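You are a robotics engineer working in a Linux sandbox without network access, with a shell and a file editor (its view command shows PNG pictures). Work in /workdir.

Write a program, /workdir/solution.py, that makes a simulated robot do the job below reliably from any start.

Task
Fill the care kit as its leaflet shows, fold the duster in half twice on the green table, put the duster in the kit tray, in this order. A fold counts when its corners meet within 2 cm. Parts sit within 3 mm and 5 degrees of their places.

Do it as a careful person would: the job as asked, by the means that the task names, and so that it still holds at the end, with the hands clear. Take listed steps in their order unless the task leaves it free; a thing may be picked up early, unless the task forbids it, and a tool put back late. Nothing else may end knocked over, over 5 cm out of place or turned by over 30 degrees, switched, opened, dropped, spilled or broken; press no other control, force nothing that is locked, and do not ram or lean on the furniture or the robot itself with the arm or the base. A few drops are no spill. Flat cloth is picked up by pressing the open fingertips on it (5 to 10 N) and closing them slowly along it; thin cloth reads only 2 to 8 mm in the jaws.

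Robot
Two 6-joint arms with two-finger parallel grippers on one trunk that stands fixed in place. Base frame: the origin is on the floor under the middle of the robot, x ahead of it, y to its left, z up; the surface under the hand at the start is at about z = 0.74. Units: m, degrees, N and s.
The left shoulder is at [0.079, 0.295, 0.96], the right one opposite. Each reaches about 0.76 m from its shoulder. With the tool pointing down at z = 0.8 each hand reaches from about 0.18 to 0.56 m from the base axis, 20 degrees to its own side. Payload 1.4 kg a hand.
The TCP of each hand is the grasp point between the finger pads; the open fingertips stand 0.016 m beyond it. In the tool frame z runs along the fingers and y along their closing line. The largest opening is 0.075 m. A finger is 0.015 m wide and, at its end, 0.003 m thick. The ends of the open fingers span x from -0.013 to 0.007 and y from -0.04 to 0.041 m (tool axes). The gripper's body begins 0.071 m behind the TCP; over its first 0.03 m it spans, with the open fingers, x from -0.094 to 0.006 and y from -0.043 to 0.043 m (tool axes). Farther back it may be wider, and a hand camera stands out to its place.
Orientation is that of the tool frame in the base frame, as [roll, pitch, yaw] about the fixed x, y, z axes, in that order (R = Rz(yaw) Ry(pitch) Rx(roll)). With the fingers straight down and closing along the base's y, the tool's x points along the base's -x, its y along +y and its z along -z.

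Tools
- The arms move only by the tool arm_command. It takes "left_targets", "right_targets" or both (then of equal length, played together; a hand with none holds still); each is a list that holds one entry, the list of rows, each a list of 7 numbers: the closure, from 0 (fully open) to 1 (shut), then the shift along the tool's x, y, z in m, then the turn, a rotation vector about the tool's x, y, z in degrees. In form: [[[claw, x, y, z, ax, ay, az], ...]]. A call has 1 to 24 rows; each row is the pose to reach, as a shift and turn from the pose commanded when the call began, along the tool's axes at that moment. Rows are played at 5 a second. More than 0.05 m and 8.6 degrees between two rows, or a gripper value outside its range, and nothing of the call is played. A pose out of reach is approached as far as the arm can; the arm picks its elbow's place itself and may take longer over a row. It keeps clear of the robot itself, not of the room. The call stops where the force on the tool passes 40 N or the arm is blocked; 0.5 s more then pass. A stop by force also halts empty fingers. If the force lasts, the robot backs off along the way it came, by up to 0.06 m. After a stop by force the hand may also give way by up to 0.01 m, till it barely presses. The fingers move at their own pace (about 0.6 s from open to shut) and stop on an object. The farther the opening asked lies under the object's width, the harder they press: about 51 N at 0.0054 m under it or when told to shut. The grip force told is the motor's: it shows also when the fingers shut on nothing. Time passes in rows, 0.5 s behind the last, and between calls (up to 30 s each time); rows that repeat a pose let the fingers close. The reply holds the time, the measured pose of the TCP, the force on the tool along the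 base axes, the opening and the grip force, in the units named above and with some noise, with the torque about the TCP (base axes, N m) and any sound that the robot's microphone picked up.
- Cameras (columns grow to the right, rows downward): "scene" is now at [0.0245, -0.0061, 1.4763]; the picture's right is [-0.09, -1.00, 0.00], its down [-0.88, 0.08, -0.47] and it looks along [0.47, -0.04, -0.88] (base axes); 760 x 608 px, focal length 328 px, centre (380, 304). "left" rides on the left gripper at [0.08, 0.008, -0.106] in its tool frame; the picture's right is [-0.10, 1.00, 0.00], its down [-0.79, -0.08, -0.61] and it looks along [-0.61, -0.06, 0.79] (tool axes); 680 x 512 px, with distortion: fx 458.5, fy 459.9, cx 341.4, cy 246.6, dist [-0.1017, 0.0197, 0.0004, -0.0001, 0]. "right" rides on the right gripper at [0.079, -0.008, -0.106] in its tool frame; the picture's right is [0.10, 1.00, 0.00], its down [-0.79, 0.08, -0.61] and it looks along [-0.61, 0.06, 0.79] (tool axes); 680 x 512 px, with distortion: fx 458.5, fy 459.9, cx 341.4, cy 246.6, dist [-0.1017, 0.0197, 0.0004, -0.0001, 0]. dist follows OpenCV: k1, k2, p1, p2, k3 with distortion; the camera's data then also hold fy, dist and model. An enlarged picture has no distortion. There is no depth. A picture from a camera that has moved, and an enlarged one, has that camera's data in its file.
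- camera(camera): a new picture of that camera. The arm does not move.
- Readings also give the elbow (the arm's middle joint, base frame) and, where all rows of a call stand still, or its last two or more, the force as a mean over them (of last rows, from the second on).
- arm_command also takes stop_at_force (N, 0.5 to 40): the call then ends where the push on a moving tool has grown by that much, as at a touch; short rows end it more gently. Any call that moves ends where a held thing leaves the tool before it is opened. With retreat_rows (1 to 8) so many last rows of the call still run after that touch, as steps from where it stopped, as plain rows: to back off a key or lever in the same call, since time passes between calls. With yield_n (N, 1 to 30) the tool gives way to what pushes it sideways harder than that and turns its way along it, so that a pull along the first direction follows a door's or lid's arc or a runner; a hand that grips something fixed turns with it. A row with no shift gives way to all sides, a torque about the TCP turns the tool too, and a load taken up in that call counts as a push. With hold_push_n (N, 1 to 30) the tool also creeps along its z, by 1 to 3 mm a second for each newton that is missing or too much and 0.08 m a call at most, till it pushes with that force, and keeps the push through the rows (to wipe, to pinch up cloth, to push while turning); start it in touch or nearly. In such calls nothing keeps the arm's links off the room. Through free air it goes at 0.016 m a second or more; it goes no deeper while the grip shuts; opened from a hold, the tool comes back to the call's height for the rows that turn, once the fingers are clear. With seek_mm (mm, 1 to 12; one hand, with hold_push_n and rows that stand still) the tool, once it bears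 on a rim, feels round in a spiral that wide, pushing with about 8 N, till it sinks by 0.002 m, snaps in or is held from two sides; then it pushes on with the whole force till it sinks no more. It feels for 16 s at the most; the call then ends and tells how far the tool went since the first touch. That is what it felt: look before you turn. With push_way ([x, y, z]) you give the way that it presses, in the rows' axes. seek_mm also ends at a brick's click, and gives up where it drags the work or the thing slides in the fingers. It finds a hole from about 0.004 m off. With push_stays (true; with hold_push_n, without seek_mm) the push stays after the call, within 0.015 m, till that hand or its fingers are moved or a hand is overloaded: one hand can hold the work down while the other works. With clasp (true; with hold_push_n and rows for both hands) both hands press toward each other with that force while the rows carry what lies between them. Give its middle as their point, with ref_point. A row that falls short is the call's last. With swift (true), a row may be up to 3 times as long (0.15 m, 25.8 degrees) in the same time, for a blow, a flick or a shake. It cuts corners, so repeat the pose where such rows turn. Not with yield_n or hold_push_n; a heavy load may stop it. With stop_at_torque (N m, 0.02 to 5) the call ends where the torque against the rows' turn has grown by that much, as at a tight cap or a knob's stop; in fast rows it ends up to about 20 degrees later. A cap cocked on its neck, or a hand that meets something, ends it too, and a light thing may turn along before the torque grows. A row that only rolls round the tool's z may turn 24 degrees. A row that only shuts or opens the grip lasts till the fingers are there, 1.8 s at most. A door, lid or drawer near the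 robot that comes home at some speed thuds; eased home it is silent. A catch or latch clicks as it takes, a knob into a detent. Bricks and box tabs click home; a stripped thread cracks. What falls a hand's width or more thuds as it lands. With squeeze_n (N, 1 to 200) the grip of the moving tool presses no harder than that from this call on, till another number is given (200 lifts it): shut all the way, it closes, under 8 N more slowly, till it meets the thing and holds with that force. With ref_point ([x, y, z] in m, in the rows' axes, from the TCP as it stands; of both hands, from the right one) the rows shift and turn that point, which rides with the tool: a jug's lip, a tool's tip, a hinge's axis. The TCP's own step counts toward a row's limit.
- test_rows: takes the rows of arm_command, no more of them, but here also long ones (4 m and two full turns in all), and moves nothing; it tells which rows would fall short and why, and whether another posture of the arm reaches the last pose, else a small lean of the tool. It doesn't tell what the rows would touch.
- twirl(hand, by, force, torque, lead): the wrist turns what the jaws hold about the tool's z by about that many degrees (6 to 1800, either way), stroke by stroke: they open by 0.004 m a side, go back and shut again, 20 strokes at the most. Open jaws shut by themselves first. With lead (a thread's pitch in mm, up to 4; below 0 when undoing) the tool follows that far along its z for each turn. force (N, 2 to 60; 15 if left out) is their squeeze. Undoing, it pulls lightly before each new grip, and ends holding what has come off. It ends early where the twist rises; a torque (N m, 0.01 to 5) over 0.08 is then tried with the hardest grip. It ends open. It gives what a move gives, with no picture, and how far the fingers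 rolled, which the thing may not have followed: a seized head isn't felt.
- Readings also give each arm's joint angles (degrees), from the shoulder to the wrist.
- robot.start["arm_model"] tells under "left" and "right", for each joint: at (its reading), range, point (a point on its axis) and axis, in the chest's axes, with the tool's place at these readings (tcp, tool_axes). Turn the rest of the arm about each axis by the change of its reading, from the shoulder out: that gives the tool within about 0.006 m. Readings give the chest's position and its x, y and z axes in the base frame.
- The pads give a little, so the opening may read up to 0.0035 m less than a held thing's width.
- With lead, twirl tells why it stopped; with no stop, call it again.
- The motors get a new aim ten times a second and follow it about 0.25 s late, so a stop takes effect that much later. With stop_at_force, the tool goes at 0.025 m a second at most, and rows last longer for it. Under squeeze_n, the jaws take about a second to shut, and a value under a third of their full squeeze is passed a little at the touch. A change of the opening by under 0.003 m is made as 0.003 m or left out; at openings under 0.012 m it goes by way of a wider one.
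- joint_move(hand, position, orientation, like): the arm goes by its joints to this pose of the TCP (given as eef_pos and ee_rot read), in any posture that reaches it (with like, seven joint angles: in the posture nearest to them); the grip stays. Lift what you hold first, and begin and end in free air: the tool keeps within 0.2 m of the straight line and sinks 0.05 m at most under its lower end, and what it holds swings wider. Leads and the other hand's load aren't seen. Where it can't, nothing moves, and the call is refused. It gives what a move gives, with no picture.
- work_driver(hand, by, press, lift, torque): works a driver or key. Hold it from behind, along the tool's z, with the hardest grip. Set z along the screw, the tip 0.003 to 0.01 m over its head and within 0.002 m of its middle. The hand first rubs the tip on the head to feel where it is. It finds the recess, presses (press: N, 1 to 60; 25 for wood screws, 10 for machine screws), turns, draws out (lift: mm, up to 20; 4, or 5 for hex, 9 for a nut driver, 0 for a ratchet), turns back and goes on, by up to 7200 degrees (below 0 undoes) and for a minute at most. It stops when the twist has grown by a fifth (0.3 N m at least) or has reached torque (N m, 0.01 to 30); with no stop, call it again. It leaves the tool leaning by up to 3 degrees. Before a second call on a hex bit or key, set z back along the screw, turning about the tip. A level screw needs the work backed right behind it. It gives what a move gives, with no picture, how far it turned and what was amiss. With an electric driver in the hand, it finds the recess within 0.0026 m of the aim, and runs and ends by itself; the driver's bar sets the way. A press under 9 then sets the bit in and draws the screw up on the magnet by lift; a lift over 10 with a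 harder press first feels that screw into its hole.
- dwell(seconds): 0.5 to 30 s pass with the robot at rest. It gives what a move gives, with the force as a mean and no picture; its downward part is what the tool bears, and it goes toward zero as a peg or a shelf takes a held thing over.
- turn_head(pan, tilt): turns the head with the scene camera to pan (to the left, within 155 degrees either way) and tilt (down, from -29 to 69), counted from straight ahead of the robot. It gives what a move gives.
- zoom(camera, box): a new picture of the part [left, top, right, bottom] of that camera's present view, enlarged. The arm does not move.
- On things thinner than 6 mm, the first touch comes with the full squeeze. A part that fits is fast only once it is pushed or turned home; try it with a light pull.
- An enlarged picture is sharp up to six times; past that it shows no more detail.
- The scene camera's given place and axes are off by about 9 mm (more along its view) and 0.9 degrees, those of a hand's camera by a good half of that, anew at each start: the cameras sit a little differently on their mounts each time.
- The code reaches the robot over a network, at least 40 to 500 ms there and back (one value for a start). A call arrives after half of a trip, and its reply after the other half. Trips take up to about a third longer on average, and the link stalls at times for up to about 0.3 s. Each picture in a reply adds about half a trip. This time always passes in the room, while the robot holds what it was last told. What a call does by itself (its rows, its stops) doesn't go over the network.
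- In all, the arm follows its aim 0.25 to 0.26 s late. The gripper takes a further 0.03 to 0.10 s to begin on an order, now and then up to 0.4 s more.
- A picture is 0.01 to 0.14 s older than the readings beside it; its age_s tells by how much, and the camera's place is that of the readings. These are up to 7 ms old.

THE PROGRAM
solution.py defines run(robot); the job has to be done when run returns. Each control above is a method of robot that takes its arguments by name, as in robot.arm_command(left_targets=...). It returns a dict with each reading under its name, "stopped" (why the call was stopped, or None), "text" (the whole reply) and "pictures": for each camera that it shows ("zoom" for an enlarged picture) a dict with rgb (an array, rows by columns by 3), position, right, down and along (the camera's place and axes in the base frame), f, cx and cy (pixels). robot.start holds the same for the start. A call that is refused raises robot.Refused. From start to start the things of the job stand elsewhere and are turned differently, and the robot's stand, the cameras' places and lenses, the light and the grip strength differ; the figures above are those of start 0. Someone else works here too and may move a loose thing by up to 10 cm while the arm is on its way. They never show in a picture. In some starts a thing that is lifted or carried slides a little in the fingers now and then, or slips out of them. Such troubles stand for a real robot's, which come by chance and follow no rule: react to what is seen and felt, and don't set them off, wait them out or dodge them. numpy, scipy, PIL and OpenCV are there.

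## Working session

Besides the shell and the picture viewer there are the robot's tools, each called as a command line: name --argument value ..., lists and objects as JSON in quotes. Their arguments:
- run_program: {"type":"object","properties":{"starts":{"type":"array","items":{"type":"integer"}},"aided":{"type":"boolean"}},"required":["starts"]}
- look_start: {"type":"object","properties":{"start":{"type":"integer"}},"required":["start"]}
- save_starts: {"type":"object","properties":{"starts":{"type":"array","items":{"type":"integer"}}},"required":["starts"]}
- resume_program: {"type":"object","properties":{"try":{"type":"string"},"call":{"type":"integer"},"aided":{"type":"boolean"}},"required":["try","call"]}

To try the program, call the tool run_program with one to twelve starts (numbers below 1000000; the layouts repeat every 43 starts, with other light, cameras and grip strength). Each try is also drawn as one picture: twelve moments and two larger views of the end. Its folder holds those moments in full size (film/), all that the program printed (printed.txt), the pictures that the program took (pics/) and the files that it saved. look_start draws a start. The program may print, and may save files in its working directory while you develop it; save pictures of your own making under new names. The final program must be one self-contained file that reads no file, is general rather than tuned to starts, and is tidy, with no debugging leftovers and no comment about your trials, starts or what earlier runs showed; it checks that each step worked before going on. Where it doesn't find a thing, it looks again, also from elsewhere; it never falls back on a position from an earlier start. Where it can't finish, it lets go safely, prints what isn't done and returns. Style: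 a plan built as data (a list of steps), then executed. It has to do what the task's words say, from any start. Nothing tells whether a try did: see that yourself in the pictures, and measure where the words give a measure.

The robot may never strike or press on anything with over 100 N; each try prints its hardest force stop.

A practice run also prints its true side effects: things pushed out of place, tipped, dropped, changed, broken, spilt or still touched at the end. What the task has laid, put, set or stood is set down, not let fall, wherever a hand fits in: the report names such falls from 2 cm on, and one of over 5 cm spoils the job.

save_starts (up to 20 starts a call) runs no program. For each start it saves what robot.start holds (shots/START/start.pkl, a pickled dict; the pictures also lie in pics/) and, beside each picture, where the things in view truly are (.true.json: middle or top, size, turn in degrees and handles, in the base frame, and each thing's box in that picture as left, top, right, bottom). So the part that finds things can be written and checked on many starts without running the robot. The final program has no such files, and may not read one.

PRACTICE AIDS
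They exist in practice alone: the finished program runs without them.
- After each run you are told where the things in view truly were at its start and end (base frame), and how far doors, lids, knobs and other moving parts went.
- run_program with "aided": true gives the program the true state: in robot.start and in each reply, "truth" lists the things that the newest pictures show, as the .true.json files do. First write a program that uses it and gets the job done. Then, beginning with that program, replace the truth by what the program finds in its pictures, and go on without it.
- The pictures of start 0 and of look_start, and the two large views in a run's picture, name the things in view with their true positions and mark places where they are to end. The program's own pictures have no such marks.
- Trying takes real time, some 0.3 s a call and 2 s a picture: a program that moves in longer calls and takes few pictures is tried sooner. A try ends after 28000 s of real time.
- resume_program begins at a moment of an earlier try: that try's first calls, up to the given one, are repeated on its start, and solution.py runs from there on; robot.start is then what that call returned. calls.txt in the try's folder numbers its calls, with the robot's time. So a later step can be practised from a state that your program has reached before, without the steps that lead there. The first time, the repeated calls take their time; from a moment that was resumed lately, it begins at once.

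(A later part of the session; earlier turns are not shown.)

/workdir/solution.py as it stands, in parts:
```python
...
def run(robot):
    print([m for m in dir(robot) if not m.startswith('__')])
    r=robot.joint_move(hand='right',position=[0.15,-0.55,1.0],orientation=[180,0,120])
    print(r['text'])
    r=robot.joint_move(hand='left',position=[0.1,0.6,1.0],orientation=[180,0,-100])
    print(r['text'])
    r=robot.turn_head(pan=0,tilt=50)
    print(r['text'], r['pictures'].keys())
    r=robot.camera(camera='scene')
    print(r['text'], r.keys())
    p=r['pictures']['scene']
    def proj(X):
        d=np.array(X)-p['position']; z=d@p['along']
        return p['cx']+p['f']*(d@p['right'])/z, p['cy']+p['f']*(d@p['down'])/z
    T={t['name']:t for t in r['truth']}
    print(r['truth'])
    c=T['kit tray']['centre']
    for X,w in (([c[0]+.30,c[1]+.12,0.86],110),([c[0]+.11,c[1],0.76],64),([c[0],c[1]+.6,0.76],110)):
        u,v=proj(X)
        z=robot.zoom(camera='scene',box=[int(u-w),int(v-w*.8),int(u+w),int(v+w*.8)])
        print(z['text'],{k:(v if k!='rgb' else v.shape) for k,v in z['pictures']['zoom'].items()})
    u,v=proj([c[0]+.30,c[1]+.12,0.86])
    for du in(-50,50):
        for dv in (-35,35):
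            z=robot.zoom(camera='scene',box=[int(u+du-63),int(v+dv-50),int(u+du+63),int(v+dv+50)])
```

run_program --starts '[0]' --aided true

```text
start 0: the program crashed; ended at 5 s after 4 calls; force stops 0; side effects: none; picture: runs/005_start0/film.png
truly, at the start (base frame, m): polish tin middle [0.356, 0.335, 0.755], turned 120.0 degrees; oil bottle middle [0.445, 0.283, 0.779], turned 68.0 degrees; buffing brush middle [0.637, 0.288, 0.759], turned 42.0 degrees; filler stick middle [0.701, 0.227, 0.765], turned -64.0 degrees; filler stick middle [0.264, 0.264, 0.765], turned -78.0 degrees; duster middle [0.423, 0.032, 0.74], its own corners [[0.253, 0.196, 0.741], [0.262, -0.128, 0.741], [0.585, -0.125, 0.741], [0.576, 0.198, 0.741]], 100% lying open; green table top [0.535, -0.02, 0.74], turned -90.0 degrees; kit tray top [0.389, -0.286, 0.745], turned -90.0 degrees; kit tray middle [0.43, -0.286, 0.753], turned -90.0 degrees
truly, at the end (base frame, m): polish tin middle [0.356, 0.335, 0.755], turned 120.0 degrees; oil bottle middle [0.445, 0.283, 0.779], turned 68.0 degrees; buffing brush middle [0.637, 0.288, 0.759], turned 42.0 degrees; filler stick middle [0.701, 0.227, 0.765], turned -64.0 degrees; filler stick middle [0.264, 0.264, 0.765], turned -78.0 degrees; duster middle [0.423, 0.032, 0.74], its own corners [[0.253, 0.196, 0.741], [0.262, -0.128, 0.741], [0.585, -0.125, 0.741], [0.576, 0.198, 0.741]], 100% lying open; green table top [0.535, -0.02, 0.74], turned -90.0 degrees; kit tray top [0.389, -0.286, 0.745], turned -90.0 degrees
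st position: [-0.0001, 0.0001, 0.9599]
chest axes: [[1.0, 0.0002, 0.0], [-0.0002, 1.0, 0.0], [0.0, 0.0, 1.0]]
head pan, tilt: [-4.9, 61.7]
t: 5.1
left_eef_pos: [0.0998, 0.6012, 0.9995]
left_ee_rot: [179.7, 0.3, -99.9]
left_ft_force: [-0.5, 1.1, -0.1]
left_moment: [0.01, 0.02, -0.01]
left_gripper_width: 0.075
left_grasp_force: 0.0
left_joint angles: [-82.0, 16.7, 0.0, 80.9, 82.2, 90.3, -2.0]
left_elbow: [0.073, 0.3949, 1.2129]
right_eef_pos: [0.1498, -0.5504, 0.9991]
right_ee_rot: [-179.8, 0.1, 119.8]
right_ft_force: [1.5, -1.7, 0.0]
right_moment: [-0.03, -0.02, -0.04]
right_gripper_width: 0.075
right_grasp_force: 0.1
right_joint angles: [-68.7, 8.2, 0.0, 91.4, 80.3, 90.2, -8.6]
right_elbow: [0.081, -0.354, 1.221]
chest position: [-0.0001, 0.0001, 0.9599]
chest axes: [[1.0, 0.0, 0.0], [0.0, 1.0, 0.0], [0.0, 0.0, 1.0]]
head pan, tilt: [0.0, 49.9] dict_keys([])
taken dict_keys(['stopped', 'text', 'taken', 'truth', 'pictures'])
[{'name': 'polish tin', 'centre': [0.356, 0.335, 0.755], 'size': [0.056, 0.056, 0.03], 'yaw': 120.0, 'tilt': 0, 'foot_top_z': [0.74, 0.77]}, {'name': 'oil bottle', 'centre': [0.445, 0.283, 0.779], 'size': [0.034, 0.034, 0.078], 'yaw': 68.0, 'tilt': 0, 'foot_top_z': [0.74, 0.818]}, {'name': 'buffing brush', 'centre': [0.637, 0.288, 0.759], 'size': [0.04, 0.04, 0.038], 'yaw': 42.0, 'tilt': 0, 'foot_top_z': [0.74, 0.778]}, {'name': 'filler stick', 'centre': [0.701, 0.227, 0.765], 'size': [0.019, 0.019, 0.05], 'yaw': -64.0, 'tilt': 0, 'foot_top_z': [0.74, 0.79]}, {'name': 'filler stick', 'centre': [0.264, 0.264, 0.765], 'size': [0.019, 0.019, 0.05], 'yaw': -78.0, 'tilt': 0, 'foot_top_z': [0.74, 0.79]}, {'name': 'duster', 'centre': [0.423, 0.032, 0.74], 'corners': [[0.576, 0.198, 0.741], [0.253, 0.196, 0.741], [0.262, -0.128, 0.741], [0.585, -0.125, 0.741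]], 'top_z': 0.743, 'own_corners': [[0.253, 0.196, 0.741], [0.262, -0.128, 0.741], [0.585, -0.125, 0.741], [0.576, 0.198, 0.741]], 'lies_open': 1.0}, {'name': 'green table', 'top': [0.535, -0.02, 0.74], 'size': [0.89, 0.61], 'yaw': -90.0}, {'name': 'kit tray', 'top': [0.389, -0.286, 0.745], 'size': [0.224, 0.222], 'yaw': -90.0}]
Traceback (most recent call last):
  File "solution.py", line 19, in run
    c=T['kit tray']['centre']
      ~~~~~~~~~~~~~^^^^^^^^^^
KeyError: 'centre'
```

```bash
cd /workdir; sed -i "s/c=T\['kit tray'\]\['centre'\]/c=[T['kit tray']['top'][0]+.041,T['kit tray']['top'][1]]/; s/print(r\['text'\])/pass/; s/print(r\['truth'\])/pass/" solution.py; ls -R runs/005_start0; cat runs/005_start0/calls.txt; head -3 runs/005_start0/printed.txt
```

```text
runs/005_start0:
calls.txt
film
film.png
pics
printed.txt
solution.py

runs/005_start0/film:
00_0s.png
01_0s.png
02_5s.png
03_5s.png
04_5s.png
05_5s.png
06_5s.png
07_5s.png
08_5s.png
09_5s.png
10_5s.png
11_5s.png

runs/005_start0/pics:
000_left.json
000_left.png
000_right.json
000_right.png
000_scene.json
000_scene.png
005_scene.json
005_scene.png
1 2.1 s joint_move
2 3.9 s joint_move
3 5.1 s turn_head
4 5.2 s camera
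['Refused', '_answer', '_n', 'start']
t: 2.1
left_eef_pos: [0.3295, 0.2201, 0.9567]
```

run_program --starts '[0,9]' --aided true

```text
start 0: the program ran to its end; ended at 6 s after 11 calls; force stops 0; side effects: none; picture: runs/006_start0/film.png
truly, at the start (base frame, m): polish tin middle [0.356, 0.335, 0.755], turned 120.0 degrees; oil bottle middle [0.445, 0.283, 0.779], turned 68.0 degrees; buffing brush middle [0.637, 0.288, 0.759], turned 42.0 degrees; filler stick middle [0.701, 0.227, 0.765], turned -64.0 degrees; filler stick middle [0.264, 0.264, 0.765], turned -78.0 degrees; duster middle [0.423, 0.032, 0.74], its own corners [[0.253, 0.196, 0.741], [0.262, -0.128, 0.741], [0.585, -0.125, 0.741], [0.576, 0.198, 0.741]], 100% lying open; green table top [0.535, -0.02, 0.74], turned -90.0 degrees; kit tray top [0.389, -0.286, 0.745], turned -90.0 degrees; kit tray middle [0.43, -0.286, 0.753], turned -90.0 degrees
truly, at the end (base frame, m): polish tin middle [0.356, 0.335, 0.755], turned 120.0 degrees; oil bottle middle [0.445, 0.283, 0.779], turned 68.0 degrees; buffing brush middle [0.637, 0.288, 0.759], turned 42.0 degrees; filler stick middle [0.701, 0.227, 0.765], turned -64.0 degrees; filler stick middle [0.264, 0.264, 0.765], turned -78.0 degrees; duster middle [0.423, 0.032, 0.74], its own corners [[0.253, 0.196, 0.741], [0.262, -0.128, 0.741], [0.585, -0.125, 0.741], [0.576, 0.198, 0.741]], 100% lying open; green table top [0.535, -0.02, 0.74], turned -90.0 degrees; kit tray top [0.389, -0.286, 0.745], turned -90.0 degrees
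['Refused', '_answer', '_n', 'start']
t: 5.1
left_eef_pos: [0.0999, 0.601, 0.9997]
left_ee_rot: [179.7, 0.2, -99.6]
left_ft_force: [-0.3, -1.9, -1.3]
left_moment: [0.0, -0.01, -0.01]
left_gripper_width: 0.075
left_grasp_force: 0.1
left_joint angles: [-82.0, 16.7, 0.0, 80.9, 82.2, 90.3, -1.7]
left_elbow: [0.073, 0.3949, 1.2129]
right_eef_pos: [0.1498, -0.5502, 0.9998]
right_ee_rot: [-179.8, -0.1, 120.0]
right_ft_force: [1.3, -2.3, 0.7]
right_moment: [0.02, -0.01, 0.01]
right_gripper_width: 0.075
right_grasp_force: 0.0
right_joint angles: [-68.7, 8.3, 0.0, 91.2, 80.5, 90.2, -8.7]
right_elbow: [0.0809, -0.3539, 1.2209]
chest position: [-0.0001, 0.0001, 0.9599]
chest axes: [[1.0, 0.0, 0.0], [0.0, 1.0, 0.0], [0.0, 0.0, 1.0]]
head pan, tilt: [-0.1, 50.0] dict_keys([])
taken dict_keys(['stopped', 'text', 'taken', 'truth', 'pictures'])
3.45 times; it has an f, cx and cy of its own {'position': array([ 3.9300e-02, -1.0000e-04,  1.4924e+00]), 'right': array([-0.0011, -1.    ,  0.    ]), 'down': array([-0.766 ,  0.0009, -0.6429]), 'along': array([ 6.429e-01, -7.000e-04, -7.660e-01]), 'f': 1132.6, 'cx': 179.6, 'cy': 456.0, 'age_s': 0.029, 'rgb': (608, 760, 3)}
5.94 times; it has an f, cx and cy of its own {'position': array([ 3.9300e-02, -1.0000e-04,  1.4924e+00]), 'right': array([-0.0011, -1.    ,  0.    ]), 'down': array([-0.766 ,  0.0009, -0.6429]), 'along': array([ 6.429e-01, -7.000e-04, -7.660e-01]), 'f': 1946.7, 'cx': -243.4, 'cy': 114.0, 'age_s': 0.052, 'rgb': (608, 760, 3)}
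3.45 times; it has an f, cx and cy of its own {'position': array([ 3.9300e-02, -1.0000e-04,  1.4924e+00]), 'right': array([-0.0011, -1.    ,  0.    ]), 'down': array([-0.766 ,  0.0009, -0.6429]), 'along': array([ 6.429e-01, -7.000e-04, -7.660e-01]), 'f': 1132.6, 'cx': 822.2, 'cy': 65.6, 'age_s': 0.031, 'rgb': (608, 760, 3)}

start 9: the program ran to its end; ended at 7 s after 11 calls; force stops 0; side effects: none; picture: runs/006_start9/film.png
truly, at the start (base frame, m): polish tin middle [0.685, 0.394, 0.755], turned -11.0 degrees; oil bottle middle [0.376, 0.381, 0.779], turned -39.0 degrees; buffing brush middle [0.436, 0.351, 0.759], turned -90.0 degrees; filler stick middle [0.611, 0.43, 0.765], turned 170.0 degrees; filler stick middle [0.433, 0.45, 0.765], turned 130.0 degrees; duster middle [0.51, 0.149, 0.74], its own corners [[0.331, 0.304, 0.741], [0.356, -0.019, 0.741], [0.679, 0.001, 0.741], [0.653, 0.323, 0.741]], 100% lying open; green table top [0.585, 0.08, 0.74], turned -90.0 degrees; kit tray top [0.439, -0.186, 0.745], turned -90.0 degrees; kit tray middle [0.48, -0.186, 0.753], turned -90.0 degrees
truly, at the end (base frame, m): polish tin middle [0.685, 0.394, 0.755], turned -11.0 degrees; oil bottle middle [0.376, 0.381, 0.779], turned -39.0 degrees; buffing brush middle [0.436, 0.351, 0.759], turned -90.0 degrees; filler stick middle [0.611, 0.43, 0.765], turned 170.0 degrees; filler stick middle [0.433, 0.45, 0.765], turned 130.0 degrees; duster middle [0.51, 0.149, 0.74], its own corners [[0.331, 0.304, 0.741], [0.356, -0.019, 0.741], [0.679, 0.001, 0.741], [0.653, 0.323, 0.741]], 100% lying open; green table top [0.585, 0.08, 0.74], turned -90.0 degrees; kit tray top [0.439, -0.186, 0.745], turned -90.0 degrees
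['Refused', '_answer', '_n', 'start']
t: 4.7
left_eef_pos: [0.0996, 0.601, 0.9992]
left_ee_rot: [179.8, -0.1, -100.1]
left_ft_force: [0.3, -0.5, -1.1]
left_moment: [0.02, -0.02, 0.01]
left_gripper_width: 0.075
left_grasp_force: 0.0
left_joint angles: [-82.1, 17.0, 0.0, 80.7, 82.4, 90.2, -2.2]
left_elbow: [0.073, 0.396, 1.213]
right_eef_pos: [0.1495, -0.5509, 0.9994]
right_ee_rot: [-179.6, 0.0, 119.7]
right_ft_force: [0.9, -1.4, 0.0]
right_moment: [0.02, 0.0, -0.04]
right_gripper_width: 0.075
right_grasp_force: 0.0
right_joint angles: [-68.7, 8.3, 0.0, 91.2, 80.4, 90.4, -8.4]
right_elbow: [0.081, -0.3541, 1.2209]
chest position: [-0.0001, 0.0001, 0.96]
chest axes: [[1.0, 0.0, 0.0], [0.0, 1.0, 0.0], [0.0, 0.0, 1.0]]
head pan, tilt: [0.1, 50.1] dict_keys([])
taken dict_keys(['stopped', 'text', 'taken', 'truth', 'pictures'])
3.45 times; it has an f, cx and cy of its own {'position': array([3.9100e-02, 1.0000e-04, 1.4921e+00]), 'right': array([ 0.0011, -1.    ,  0.    ]), 'down': array([-0.7673, -0.0008, -0.6413]), 'along': array([ 6.413e-01,  7.000e-04, -7.673e-01]), 'f': 1004.0, 'cx': 310.9, 'cy': 476.7, 'age_s': 0.094, 'rgb': (608, 760, 3)}
5.90 times; it has an f, cx and cy of its own {'position': array([3.9100e-02, 1.0000e-04, 1.4921e+00]), 'right': array([ 0.0011, -1.    ,  0.    ]), 'down': array([-0.7673, -0.0008, -0.6413]), 'along': array([ 6.413e-01,  7.000e-04, -7.673e-01]), 'f': 1715.6, 'cx': 31.7, 'cy': 218.4, 'age_s': 0.093, 'rgb': (608, 760, 3)}
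3.45 times; it has an f, cx and cy of its own {'position': array([3.9100e-02, 1.0000e-04, 1.4921e+00]), 'right': array([ 0.0011, -1.    ,  0.    ]), 'down': array([-0.7673, -0.0008, -0.6413]), 'along': array([ 6.413e-01,  7.000e-04, -7.673e-01]), 'f': 1004.0, 'cx': 874.0, 'cy': 148.5, 'age_s': 0.092, 'rgb': (608, 760, 3)}
```

```bash
cd /workdir; ls runs/006_start0/pics; python3 - <<'E'
import cv2,numpy as np,glob
for s in (0,9):
    f=sorted(glob.glob(f'runs/006_start{s}/pics/*.png'))[3:]
    ims=[cv2.imread(x) for x in f]
    cv2.imwrite(f'pics/a{s}.png',np.vstack([np.hstack(ims[0:2]),np.hstack(ims[2:4])]))
    cv2.imwrite(f'pics/b{s}.png',np.vstack([np.hstack([ims[4],ims[6]]),np.hstack([ims[5],ims[7]])]))
E
```

```text
000_left.json
000_left.png
000_right.json
000_right.png
000_scene.json
000_scene.png
005_scene.json
005_scene.png
006_zoom.json
006_zoom.png
007_zoom.json
007_zoom.png
008_zoom.json
008_zoom.png
009_zoom.json
009_zoom.png
010_zoom.json
010_zoom.png
011_zoom.json
011_zoom.png
012_zoom.json
012_zoom.png
```

View /workdir/pics/a0.png

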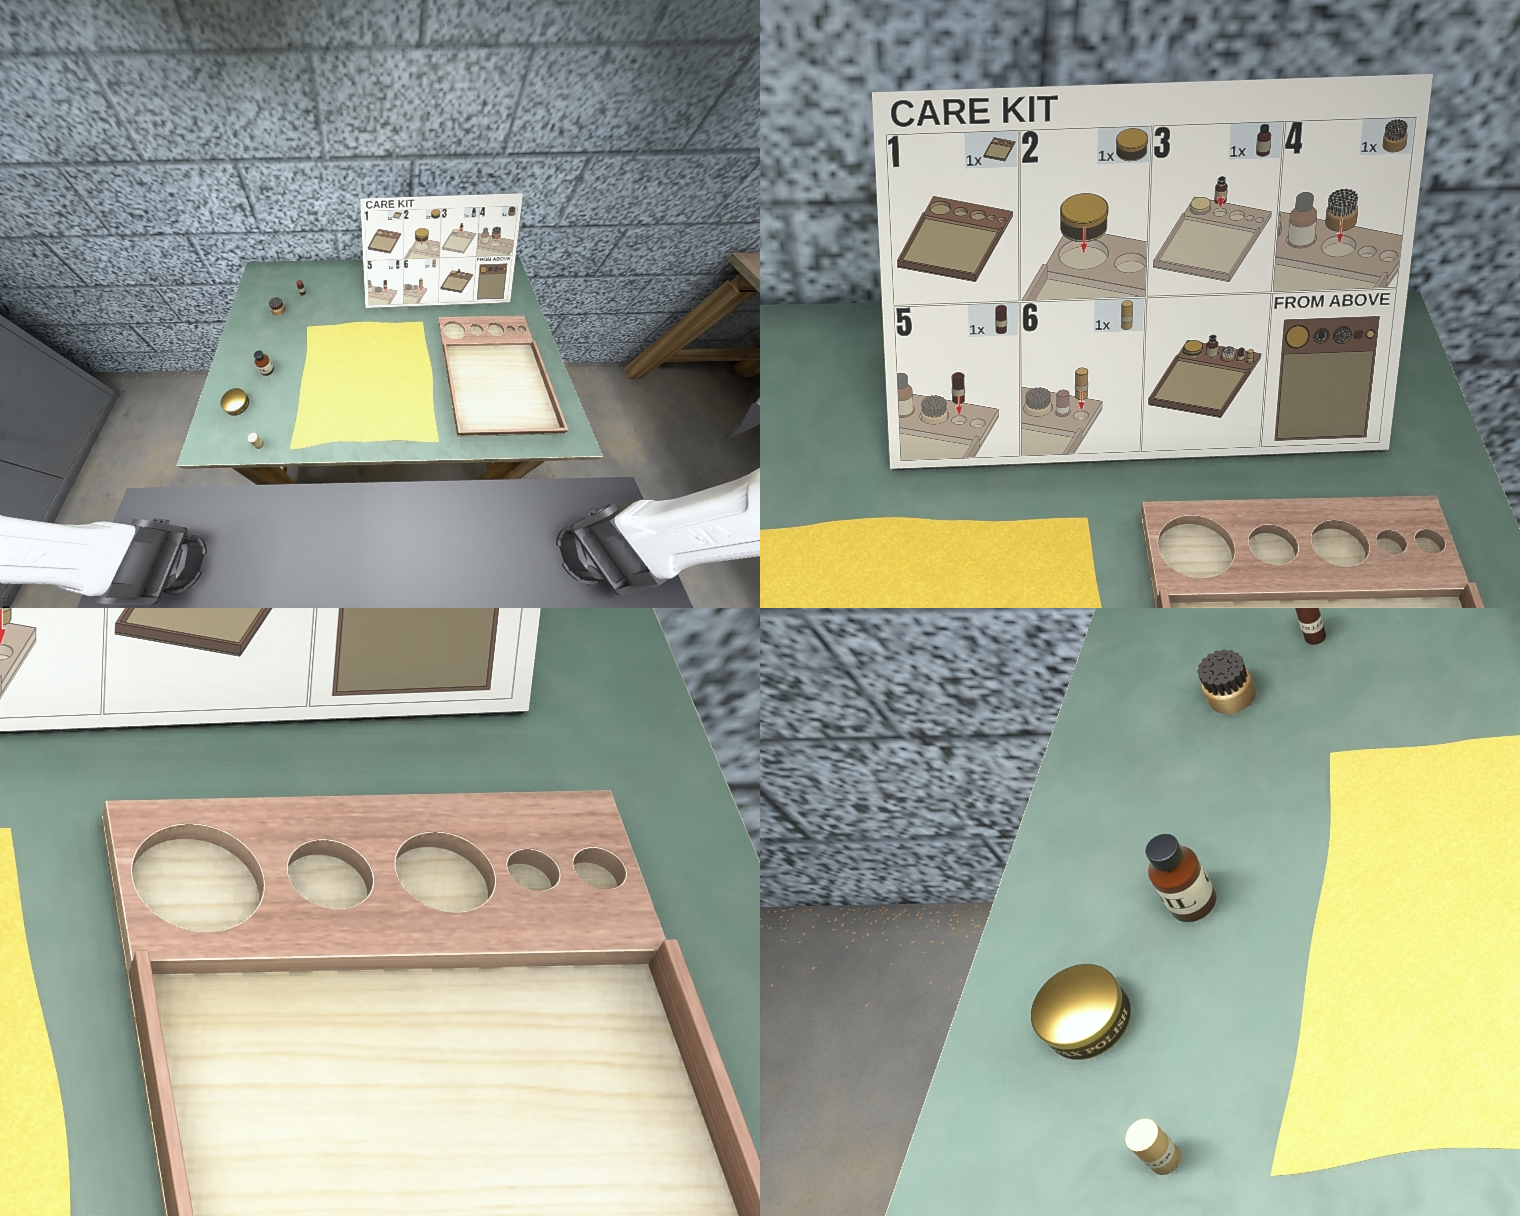

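View /workdir/pics/b0.png

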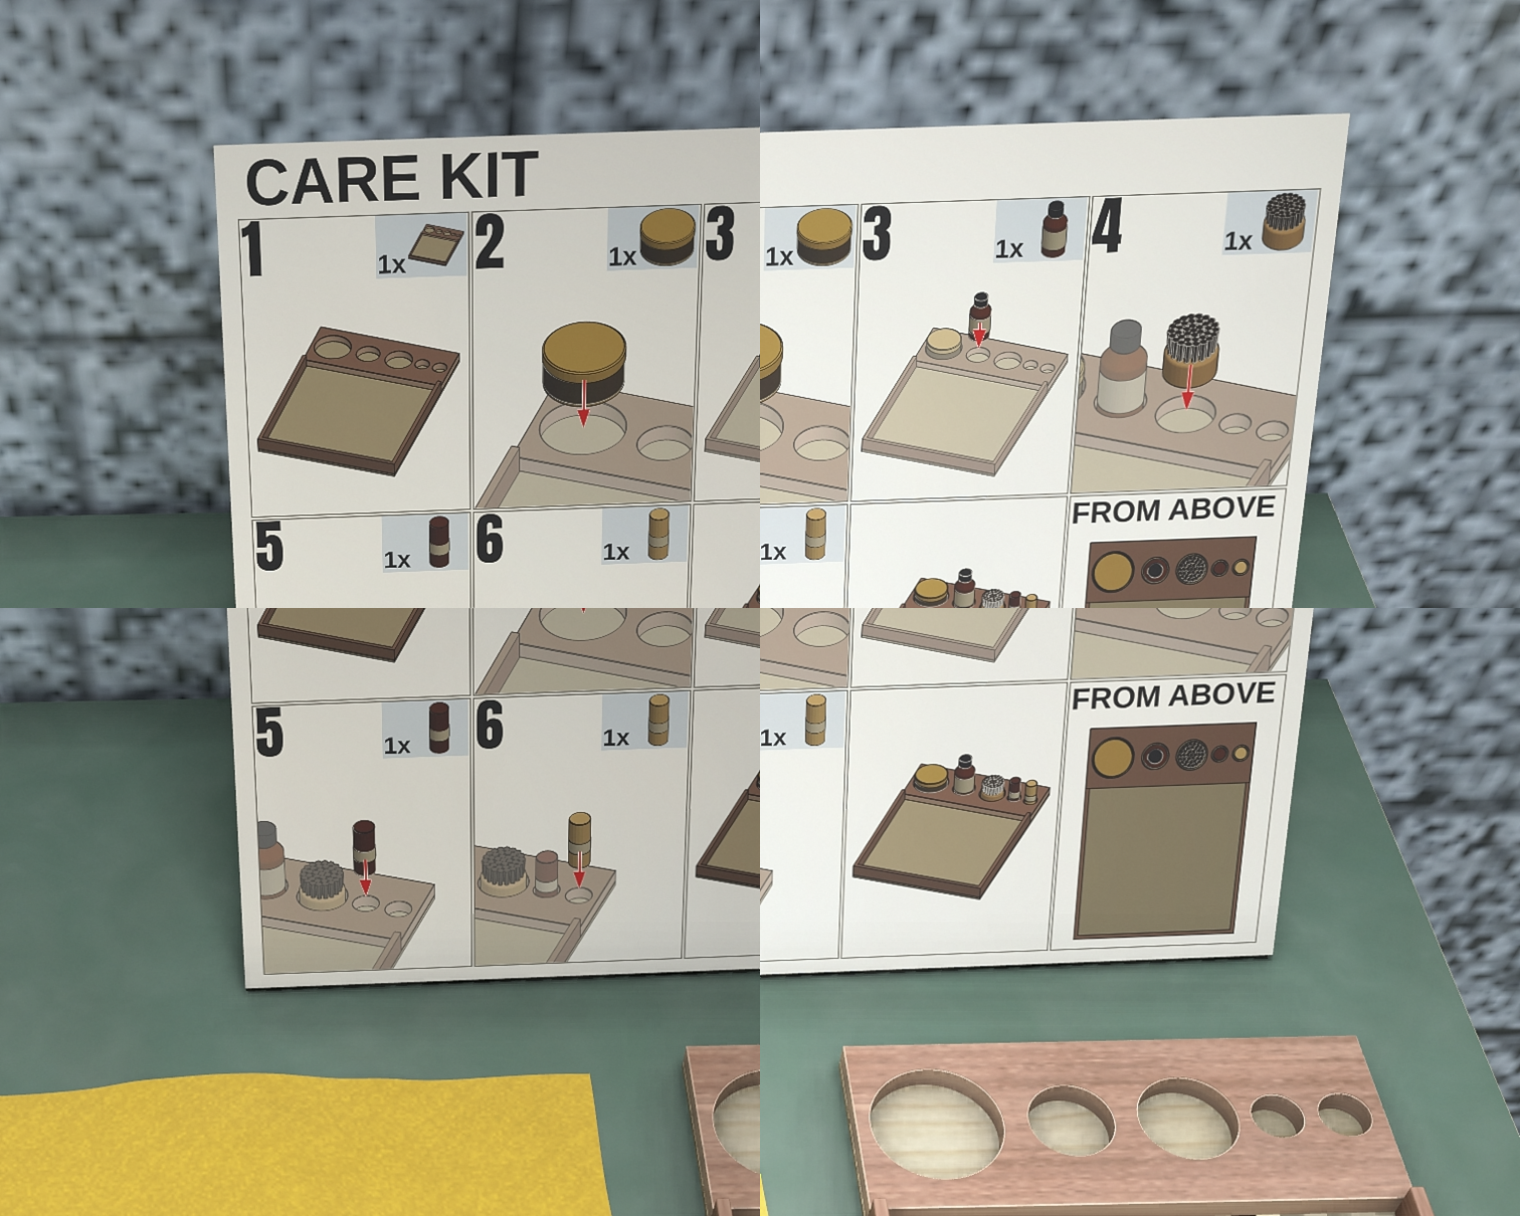

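View /workdir/pics/a9.png

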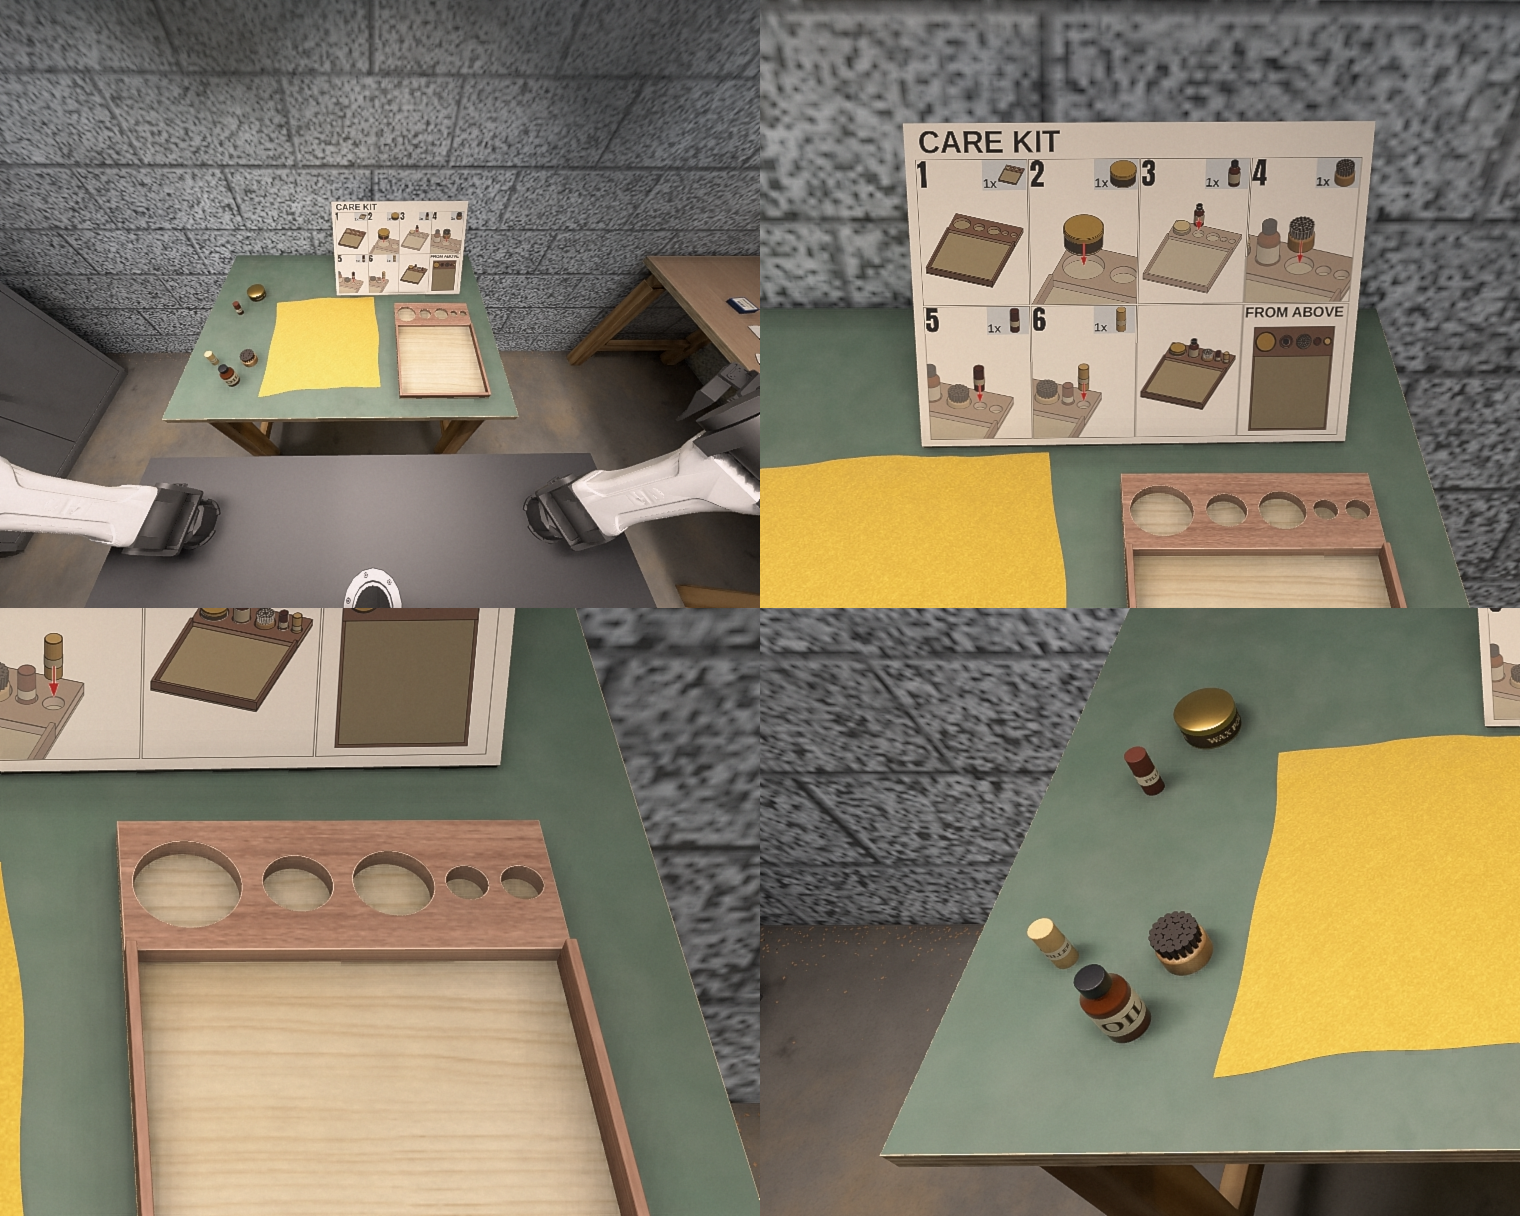

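View /workdir/runs/006_start0/film.png

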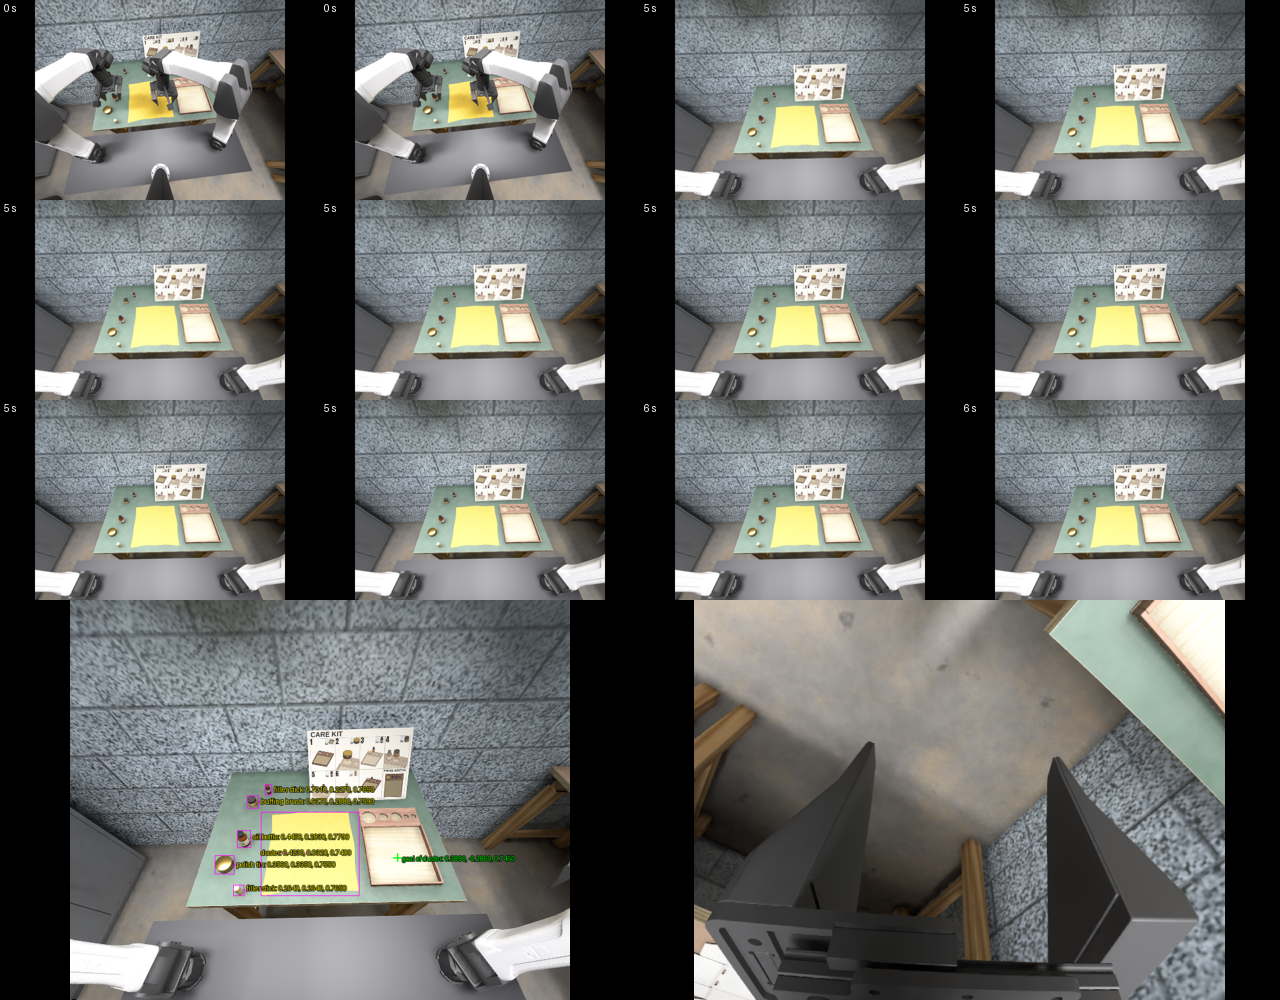

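```bash
cd /workdir; mkdir -p dev; cat > dev/kin0.py <<'E'
import pickle, numpy as np
from scipy.spatial.transform import Rotation as Rot
np.set_printoptions(precision=4,suppress=True,linewidth=150)
def zero(m):
    q=np.radians(m['at']); P=np.array(m['point']); A=np.array(m['axis'],float)
    tcp=np.array(m['tcp']); R=np.array(m['tool_axes']).T
    target=np.radians([0,0,0,90,0,90,0])
    P=P.copy()
    for i in range(7):
        if not A[i].any(): continue
        Q=Rot.from_rotvec(A[i]/np.linalg.norm(A[i])*(target[i]-q[i])).as_matrix()
        for j in range(i+1,7):
            P[j]=P[i]+Q@(P[j]-P[i]); A[j]=Q@A[j]
        tcp=P[i]+Q@(tcp-P[i]); R=Q@R
    return P,A,tcp,R
for s in (0,5,9):
    st=pickle.load(open(f'/workdir/shots/{s}/start.pkl','rb'))
    for h in('left','right'):
        P,A,t,R=zero(st['arm_model'][h]); 
        if s==0: print(h);print(np.hstack([P,A]));print(R)
        print(t)
for s in range(0,46,3):
    st=pickle.load(open(f'/workdir/shots/{s}/start.pkl','rb'))
    p=st['pictures']
    print(s,st['left_eef_pos'],st['right_eef_pos'],st['head pan, tilt'],p['scene']['f'],p['left']['f'],p['right']['f'],p['left']['dist'][:2],p['left']['cx'],p['right']['cx'],p['left']['rgb'].shape,p['scene']['rgb'].shape,'dist' in p['scene'])
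E
python3 dev/kin0.py
```

```text
left
[[ 0.06    0.3    -0.0409  0.      0.     -1.    ]
 [ 0.08    0.3    -0.     -0.0001  1.      0.    ]
 [ 0.08    0.3    -0.      0.      0.      0.    ]
 [ 0.08    0.3     0.264  -0.0001  1.      0.    ]
 [ 0.325   0.2999  0.324  -0.0001  1.      0.    ]
 [ 0.3991  0.3     0.3635  0.0001  0.      1.    ]
 [ 0.4343  0.3     0.324  -1.     -0.      0.0001]]
[[-0.0002 -0.      1.    ]
 [-0.      1.      0.    ]
 [-1.     -0.     -0.0001]]
[0.5653 0.3001 0.28  ]
right
[[ 0.06   -0.3    -0.0409  0.      0.      1.    ]
 [ 0.08   -0.2999  0.     -0.0001  1.      0.    ]
 [ 0.08   -0.2999  0.      0.      0.      0.    ]
 [ 0.0799 -0.3     0.264  -0.0001  1.      0.    ]
 [ 0.325  -0.2999  0.324  -0.0001  1.      0.    ]
 [ 0.3989 -0.3     0.3635 -0.0001 -0.     -1.    ]
 [ 0.4343 -0.3     0.324   1.      0.0001  0.    ]]
[[-0.     -0.      1.    ]
 [ 0.      1.      0.0001]
 [-1.      0.0001  0.    ]]
[ 0.5653 -0.3     0.28  ]
[0.5652 0.3    0.28  ]
[ 0.5654 -0.2999  0.2799]
[0.5653 0.3    0.28  ]
[ 0.5652 -0.3     0.28  ]
0 [0.3295, 0.2202, 0.9567] [0.2698, -0.0465, 0.9567] [-4.9, 61.7] 327.9 458.5 458.5 [-0.1017  0.0197] 341.4 341.4 (512, 680, 3) (608, 760, 3) False
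3 [0.2768, 0.5752, 0.9572] [0.3238, -0.0817, 0.9572] [-2.2, 58.2] 385.6 458.5 458.5 [-0.1017  0.0197] 341.4 341.4 (512, 680, 3) (608, 760, 3) False
6 [0.1984, 0.5189, 1.0101] [0.2706, -0.0435, 0.983] [5.1, 56.4] 344.0 458.5 458.5 [-0.1017  0.0197] 341.4 341.4 (512, 680, 3) (608, 760, 3) False
9 [0.2214, 0.6098, 0.957] [0.2727, -0.0009, 0.983] [7.4, 62.8] 290.6 458.5 458.5 [-0.1017  0.0197] 341.4 341.4 (512, 680, 3) (608, 760, 3) False
12 [0.2403, 0.4834, 0.9992] [0.2607, -0.0807, 0.9905] [-15.9, 60.0] 308.4 458.5 458.5 [-0.1017  0.0197] 341.4 341.4 (512, 680, 3) (608, 760, 3) False
15 [0.3124, 0.2409, 0.9798] [0.2729, -0.0247, 0.9571] [5.8, 58.0] 310.4 458.5 458.5 [-0.1017  0.0197] 341.4 341.4 (512, 680, 3) (608, 760, 3) False
18 [0.2272, 0.4993, 0.9889] [0.271, -0.0448, 0.9569] [-2.1, 59.1] 343.2 458.5 458.5 [-0.1017  0.0197] 341.4 341.4 (512, 680, 3) (608, 760, 3) False
21 [0.3265, 0.3388, 0.9568] [0.2733, 0.023, 0.957] [4.9, 61.4] 285.8 458.5 458.5 [-0.1017  0.0197] 341.4 341.4 (512, 680, 3) (608, 760, 3) False
24 [0.344, 0.1957, 0.957] [0.2685, -0.0542, 0.9567] [-3.1, 58.8] 365.6 458.5 458.5 [-0.1017  0.0197] 341.4 341.4 (512, 680, 3) (608, 760, 3) False
27 [0.2576, 0.4688, 0.986] [0.3029, -0.1405, 0.9836] [-13.0, 62.7] 395.1 458.5 458.5 [-0.1017  0.0197] 341.4 341.4 (512, 680, 3) (608, 760, 3) False
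30 [0.2892, 0.2721, 1.0145] [0.2736, 0.0012, 0.9572] [3.6, 61.8] 364.8 458.5 458.5 [-0.1017  0.0197] 341.4 341.4 (512, 680, 3) (608, 760, 3) False
33 [0.2405, 0.4842, 0.9989] [0.2596, -0.0839, 0.9953] [-3.1, 57.0] 318.5 458.5 458.5 [-0.1017  0.0197] 341.4 341.4 (512, 680, 3) (608, 760, 3) False
36 [0.2831, 0.2768, 0.9567] [0.2684, -0.055, 0.9568] [2.2, 55.7] 387.5 458.5 458.5 [-0.1017  0.0197] 341.4 341.4 (512, 680, 3) (608, 760, 3) False
39 [0.1862, 0.5261, 1.0044] [0.2737, 0.0226, 0.9571] [4.0, 54.5] 331.6 458.5 458.5 [-0.1017  0.0197] 341.4 341.4 (512, 680, 3) (608, 760, 3) False
42 [0.2941, 0.3469, 0.9569] [0.2722, -0.0023, 0.9575] [9.4, 56.3] 315.9 458.5 458.5 [-0.1017  0.0197] 341.4 341.4 (512, 680, 3) (608, 760, 3) False
45 [0.3145, 0.3841, 0.957] [0.273, -0.0202, 0.9573] [7.3, 60.3] 335.7 458.5 458.5 [-0.1017  0.0197] 341.4 341.4 (512, 680, 3) (608, 760, 3) False
```

```bash
cd /workdir; cat > dev/base.py <<'E'
import numpy as np, pickle, time
from scipy.spatial.transform import Rotation as Rot
np.set_printoptions(precision=4,suppress=True,linewidth=170)
UP=np.array([0,0,1.0])
BASE={'left':np.array([0.06,0.3,0.96]),'right':np.array([0.06,-0.3,0.96])}
def rz(a): return Rot.from_euler('z',a,degrees=True).as_matrix()
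def attitude(az,tilt,roll=0):
    return rz(az)@Rot.from_euler('y',180-tilt,degrees=True).as_matrix()@rz(roll)
def joints(hand,p,R):
    """angles: base yaw (ccw), shoulder, elbow, wrist pitch, wrist yaw, roll; None if out of reach"""
    w=p-0.1663*R[:,2]-0.044*R[:,0]-BASE[hand]
    q1=np.degrees(np.arctan2(w[1],w[0])); L=rz(-q1)@R
    pitch=np.arctan2(-L[2,2],L[0,2]); yaw=np.arcsin(np.clip(L[1,2],-1,1))
    r=np.hypot(w[0],w[1])-0.02-0.074*np.cos(pitch); h=w[2]+0.074*np.sin(pitch)
    d=np.hypot(r,h); a,b=0.264,0.2522
    if d>a+b: return None,d
    bend=np.arccos(np.clip((d*d-a*a-b*b)/(2*a*b),-1,1))
    sh=np.pi/2-np.arctan2(h,r)-np.arctan2(b*np.sin(bend),a+b*np.cos(bend))
    el=bend+np.radians(13.76)
    wp=pitch-(sh+el-np.pi/2)
    x0=np.array([-np.sin(pitch),0,-np.cos(pitch)])
    roll=np.arctan2(np.cross(x0,L[:,0])@L[:,2],x0@L[:,0])
    return np.array([q1,*np.degrees([sh,el,wp,yaw,roll])]),d
def pose_of(r,h):
    return np.array(r[h+'_eef_pos']),Rot.from_euler('xyz',r[h+'_ee_rot'],degrees=True).as_matrix()
class Dev:
    def __init__(s,robot):
        s.robot=robot; s.r=robot.start; s.grip={'left':0.,'right':0.}; s.log=[]; s.t0=time.time()
    def pose(s,h): return pose_of(s.r,h)
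    def call(s,name,**k):
        r=getattr(s.robot,name)(**k)
        if 'left_eef_pos' in r: s.r=r
        s.log.append((name,k,{a:b for a,b in r.items() if a!='pictures'},{c:{a:b for a,b in p.items() if a!='rgb'} for c,p in r['pictures'].items()}))
        return r
    def rows(s,h,path,n=None,step=0.035,turn=7.5,hold=0):
        p0,R0=s.pose(h); out=[]; pp,Rp,gp=p0,R0,s.grip[h]
        for j,(p,R,g) in enumerate(path):
            p=np.array(p,float); R=Rp if R is None else R; g=gp if g is None else g
            rv=Rot.from_matrix(Rp.T@R).as_rotvec()
            m=n or max(1,int(np.ceil(max(np.linalg.norm(p-pp)/step,np.degrees(np.linalg.norm(rv))/turn))))
            for i in range(1,m+1):
                f=i/m; Ri=Rp@Rot.from_rotvec(rv*f).as_matrix()
                out.append([float(gp+(g-gp)*f),*map(float,R0.T@(pp+(p-pp)*f-p0)),*map(float,Rot.from_matrix(R0.T@Ri).as_rotvec(degrees=True))])
            pp,Rp,gp=p,R,g
        s.grip[h]=gp
        return out+[out[-1]]*hold
    def go(s,h,p,R=None,g=None,n=None,step=0.035,hold=0,**k):
        return s.call('arm_command',**{h+'_targets':[s.rows(h,[(p,R,g)],n,step,hold=hold)]},**k)
    def jm(s,h,p,R):
        return s.call('joint_move',hand=h,position=[float(x) for x in p],orientation=[float(x) for x in Rot.from_matrix(R).as_euler('xyz',degrees=True)])
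    def park(s,h):
        sg=1 if h=='left' else -1
        s.jm(h,[0.13,sg*0.56,1.0],attitude(sg*75,0))
    def err(s,h,p,R):
        q,Q=s.pose(h); return (q-p)*1000,Rot.from_matrix(Q@R.T).as_rotvec(degrees=True)
    def truth(s):
        r=s.call('camera',camera='scene'); T={}
        for t in r['truth']: T.setdefault(t['name'],[]).append(t)
        return T
    def save(s): pickle.dump(s.log,open('log.pkl','wb'))
E
cat > dev/t1.py <<'E'
import sys; sys.path.insert(0,'/workdir/dev')
from base import *
st=pickle.load(open('/workdir/shots/0/start.pkl','rb'))
for h in BASE: print(joints(h,*pose_of(st,h)),st[h+'_joint angles'])
for t in range(0,70,5):
    best=0
    for r in np.arange(0.2,0.8,0.002):
        q,d=joints('left',np.array([0.06+r,0.3,0.77]),attitude(0,t))
        if q is not None and d<0.510 and abs(q[3])<86: best=r;qq=q
    c=attitude(0,t)@[0.08,0,-0.106]
    print(t,round(best,3),qq,c)
import json
rs=[]
for s in range(43):
    for t in json.load(open(f'/workdir/shots/{s}/pics/000_scene.true.json'))['things']:
        if t['name'] in('polish tin','oil bottle','buffing brush','filler stick'):
            rs.append((round(np.hypot(t['centre'][0]-.06,t['centre'][1]-.3),3),t['name'][:3],s))
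rs.sort(); print(rs[-32:]); print(rs[:5])
E
python3 dev/t1.py
cat > dev/e1.py <<'E'
def run(robot):
    d=Dev(robot)
    T={t['name']:t for t in robot.start['truth'] if 'centre' not in t or t['name']!='kit tray'}
    tx,ty,_=T['kit tray']['top']; hx=tx+0.158
    d.park('left'); d.call('turn_head',pan=-10,tilt=52)
    def zoomat(X,w):
        p=d.sc; v=np.array(X)-p['position']; z=v@p['along']
        u,v=p['cx']+p['f']*(v@p['right'])/z, p['cy']+p['f']*(v@p['down'])/z
        d.call('zoom',camera='scene',box=[int(u-w),int(v-w*.8),int(u+w),int(v+w*.8)])
    d.sc=d.call('camera',camera='scene')['pictures']['scene']
    for (p,R) in [([hx-0.1,ty,0.90],attitude(0,10)),([hx-0.02,ty,0.84],attitude(0,25)),([hx,ty+0.08,0.80],attitude(10,25)),([hx,ty-0.09,0.80],attitude(-10,25)),([hx,ty,0.80],attitude(30,30)),([hx-0.15,ty,0.84],attitude(0,0))]:
        p=np.array(p)
        t=time.time(); r=d.go('right',p,R); print('err',*d.err('right',p,R),r['stopped'],r['pictures'].keys(),r['t'],time.time()-t)
        r=d.go('right',p,R); print('err2',*d.err('right',p,R),r['right_ft_force'],r['right_joint angles'])
        t=time.time(); d.call('camera',camera='right'); print(time.time()-t)
    print(r['text'])
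    for R in (attitude(90,90,0),attitude(90,90,90),attitude(60,60,-90)):
        p=np.array([0.35,0.0,1.1])
        try:
            d.jm('right',p,R); zoomat(p-R[:,2]*0.07,110)
        except robot.Refused as e: print(e)
    d.save()
E
cat dev/base.py dev/e1.py > solution.py
```

```text
(array([-14.4581,  11.1996,  97.5069,  71.0515,   0.2673, -14.158 ]), np.float64(0.38445415358775786)) [14.5, 11.2, 0.0, 97.6, 71.0, 90.3, 14.2]
(array([45.0816, 18.8846, 87.7136, 73.0478, -0.2114, 44.8806]), np.float64(0.412442426919629)) [45.0, 18.9, 0.0, 87.7, 73.1, 90.2, 44.8]
0 0.482 [ 0.     74.6368 33.5904 71.7728  0.      0.    ] [-0.08   0.     0.106]
5 0.504 [ 0.     75.0947 32.0037 67.9016  0.      0.    ] [-0.0889  0.      0.0986]
10 0.524 [ 0.     74.1953 33.5693 62.2354  0.      0.    ] [-0.0972  0.      0.0905]
15 0.546 [ 0.     74.6879 32.7588 57.5534  0.      0.    ] [-0.1047  0.      0.0817]
20 0.568 [ 0.     75.3808 31.9654 52.6538  0.      0.    ] [-0.1114  0.      0.0722]
25 0.588 [ 0.     75.0474 33.6569 46.2957  0.      0.    ] [-0.1173  0.      0.0623]
30 0.61 [ 0.     76.4792 32.1979 41.323   0.      0.    ] [-0.1223  0.      0.0518]
35 0.63 [ 0.     77.1728 32.6258 35.2014  0.      0.    ] [-0.1263  0.      0.0409]
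40 0.65 [ 0.     78.6148 31.92   29.4652  0.      0.    ] [-0.1294  0.      0.0298]
45 0.668 [ 0.     79.6039 32.5025 22.8936  0.      0.    ] [-0.1315  0.      0.0184]
50 0.684 [ 0.     80.3403 33.9591 15.7006  0.      0.    ] [-0.1326  0.      0.0069]
55 0.7 [ 0.     82.2299 33.387   9.3831  0.      0.    ] [-0.1327  0.     -0.0047]
60 0.714 [ 0.     84.1398 33.0792  2.781   0.      0.    ] [-0.1318  0.     -0.0163]
65 0.726 [ 0.     86.1976 32.7508 -3.9484  0.      0.    ] [-0.1299  0.     -0.0277]
[(np.float64(0.579), 'fil', 33), (np.float64(0.581), 'buf', 17), (np.float64(0.581), 'oil', 21), (np.float64(0.584), 'fil', 19), (np.float64(0.593), 'buf', 11), (np.float64(0.594), 'fil', 24), (np.float64(0.596), 'fil', 27), (np.float64(0.601), 'oil', 10), (np.float64(0.616), 'buf', 25), (np.float64(0.616), 'pol', 12), (np.float64(0.622), 'buf', 32), (np.float64(0.625), 'oil', 14), (np.float64(0.63), 'buf', 24), (np.float64(0.63), 'pol', 13), (np.float64(0.632), 'pol', 9), (np.float64(0.637), 'pol', 1), (np.float64(0.645), 'fil', 0), (np.float64(0.646), 'fil', 23), (np.float64(0.647), 'fil', 38), (np.float64(0.651), 'buf', 41), (np.float64(0.655), 'oil', 15), (np.float64(0.655), 'pol', 20), (np.float64(0.657), 'fil', 4), (np.float64(0.662), 'buf', 27), (np.float64(0.662), 'buf', 39), (np.float64(0.664), 'oil', 17), (np.float64(0.668), 'oil', 36), (np.float64(0.674), 'buf', 31), (np.float64(0.678), 'buf', 13), (np.float64(0.678), 'fil', 14), (np.float64(0.689), 'fil', 5), (np.float64(0.699), 'fil', 42)]
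[(np.float64(0.185), 'fil', 16), (np.float64(0.207), 'fil', 0), (np.float64(0.232), 'buf', 20), (np.float64(0.243), 'oil', 4), (np.float64(0.244), 'buf', 28)]
```

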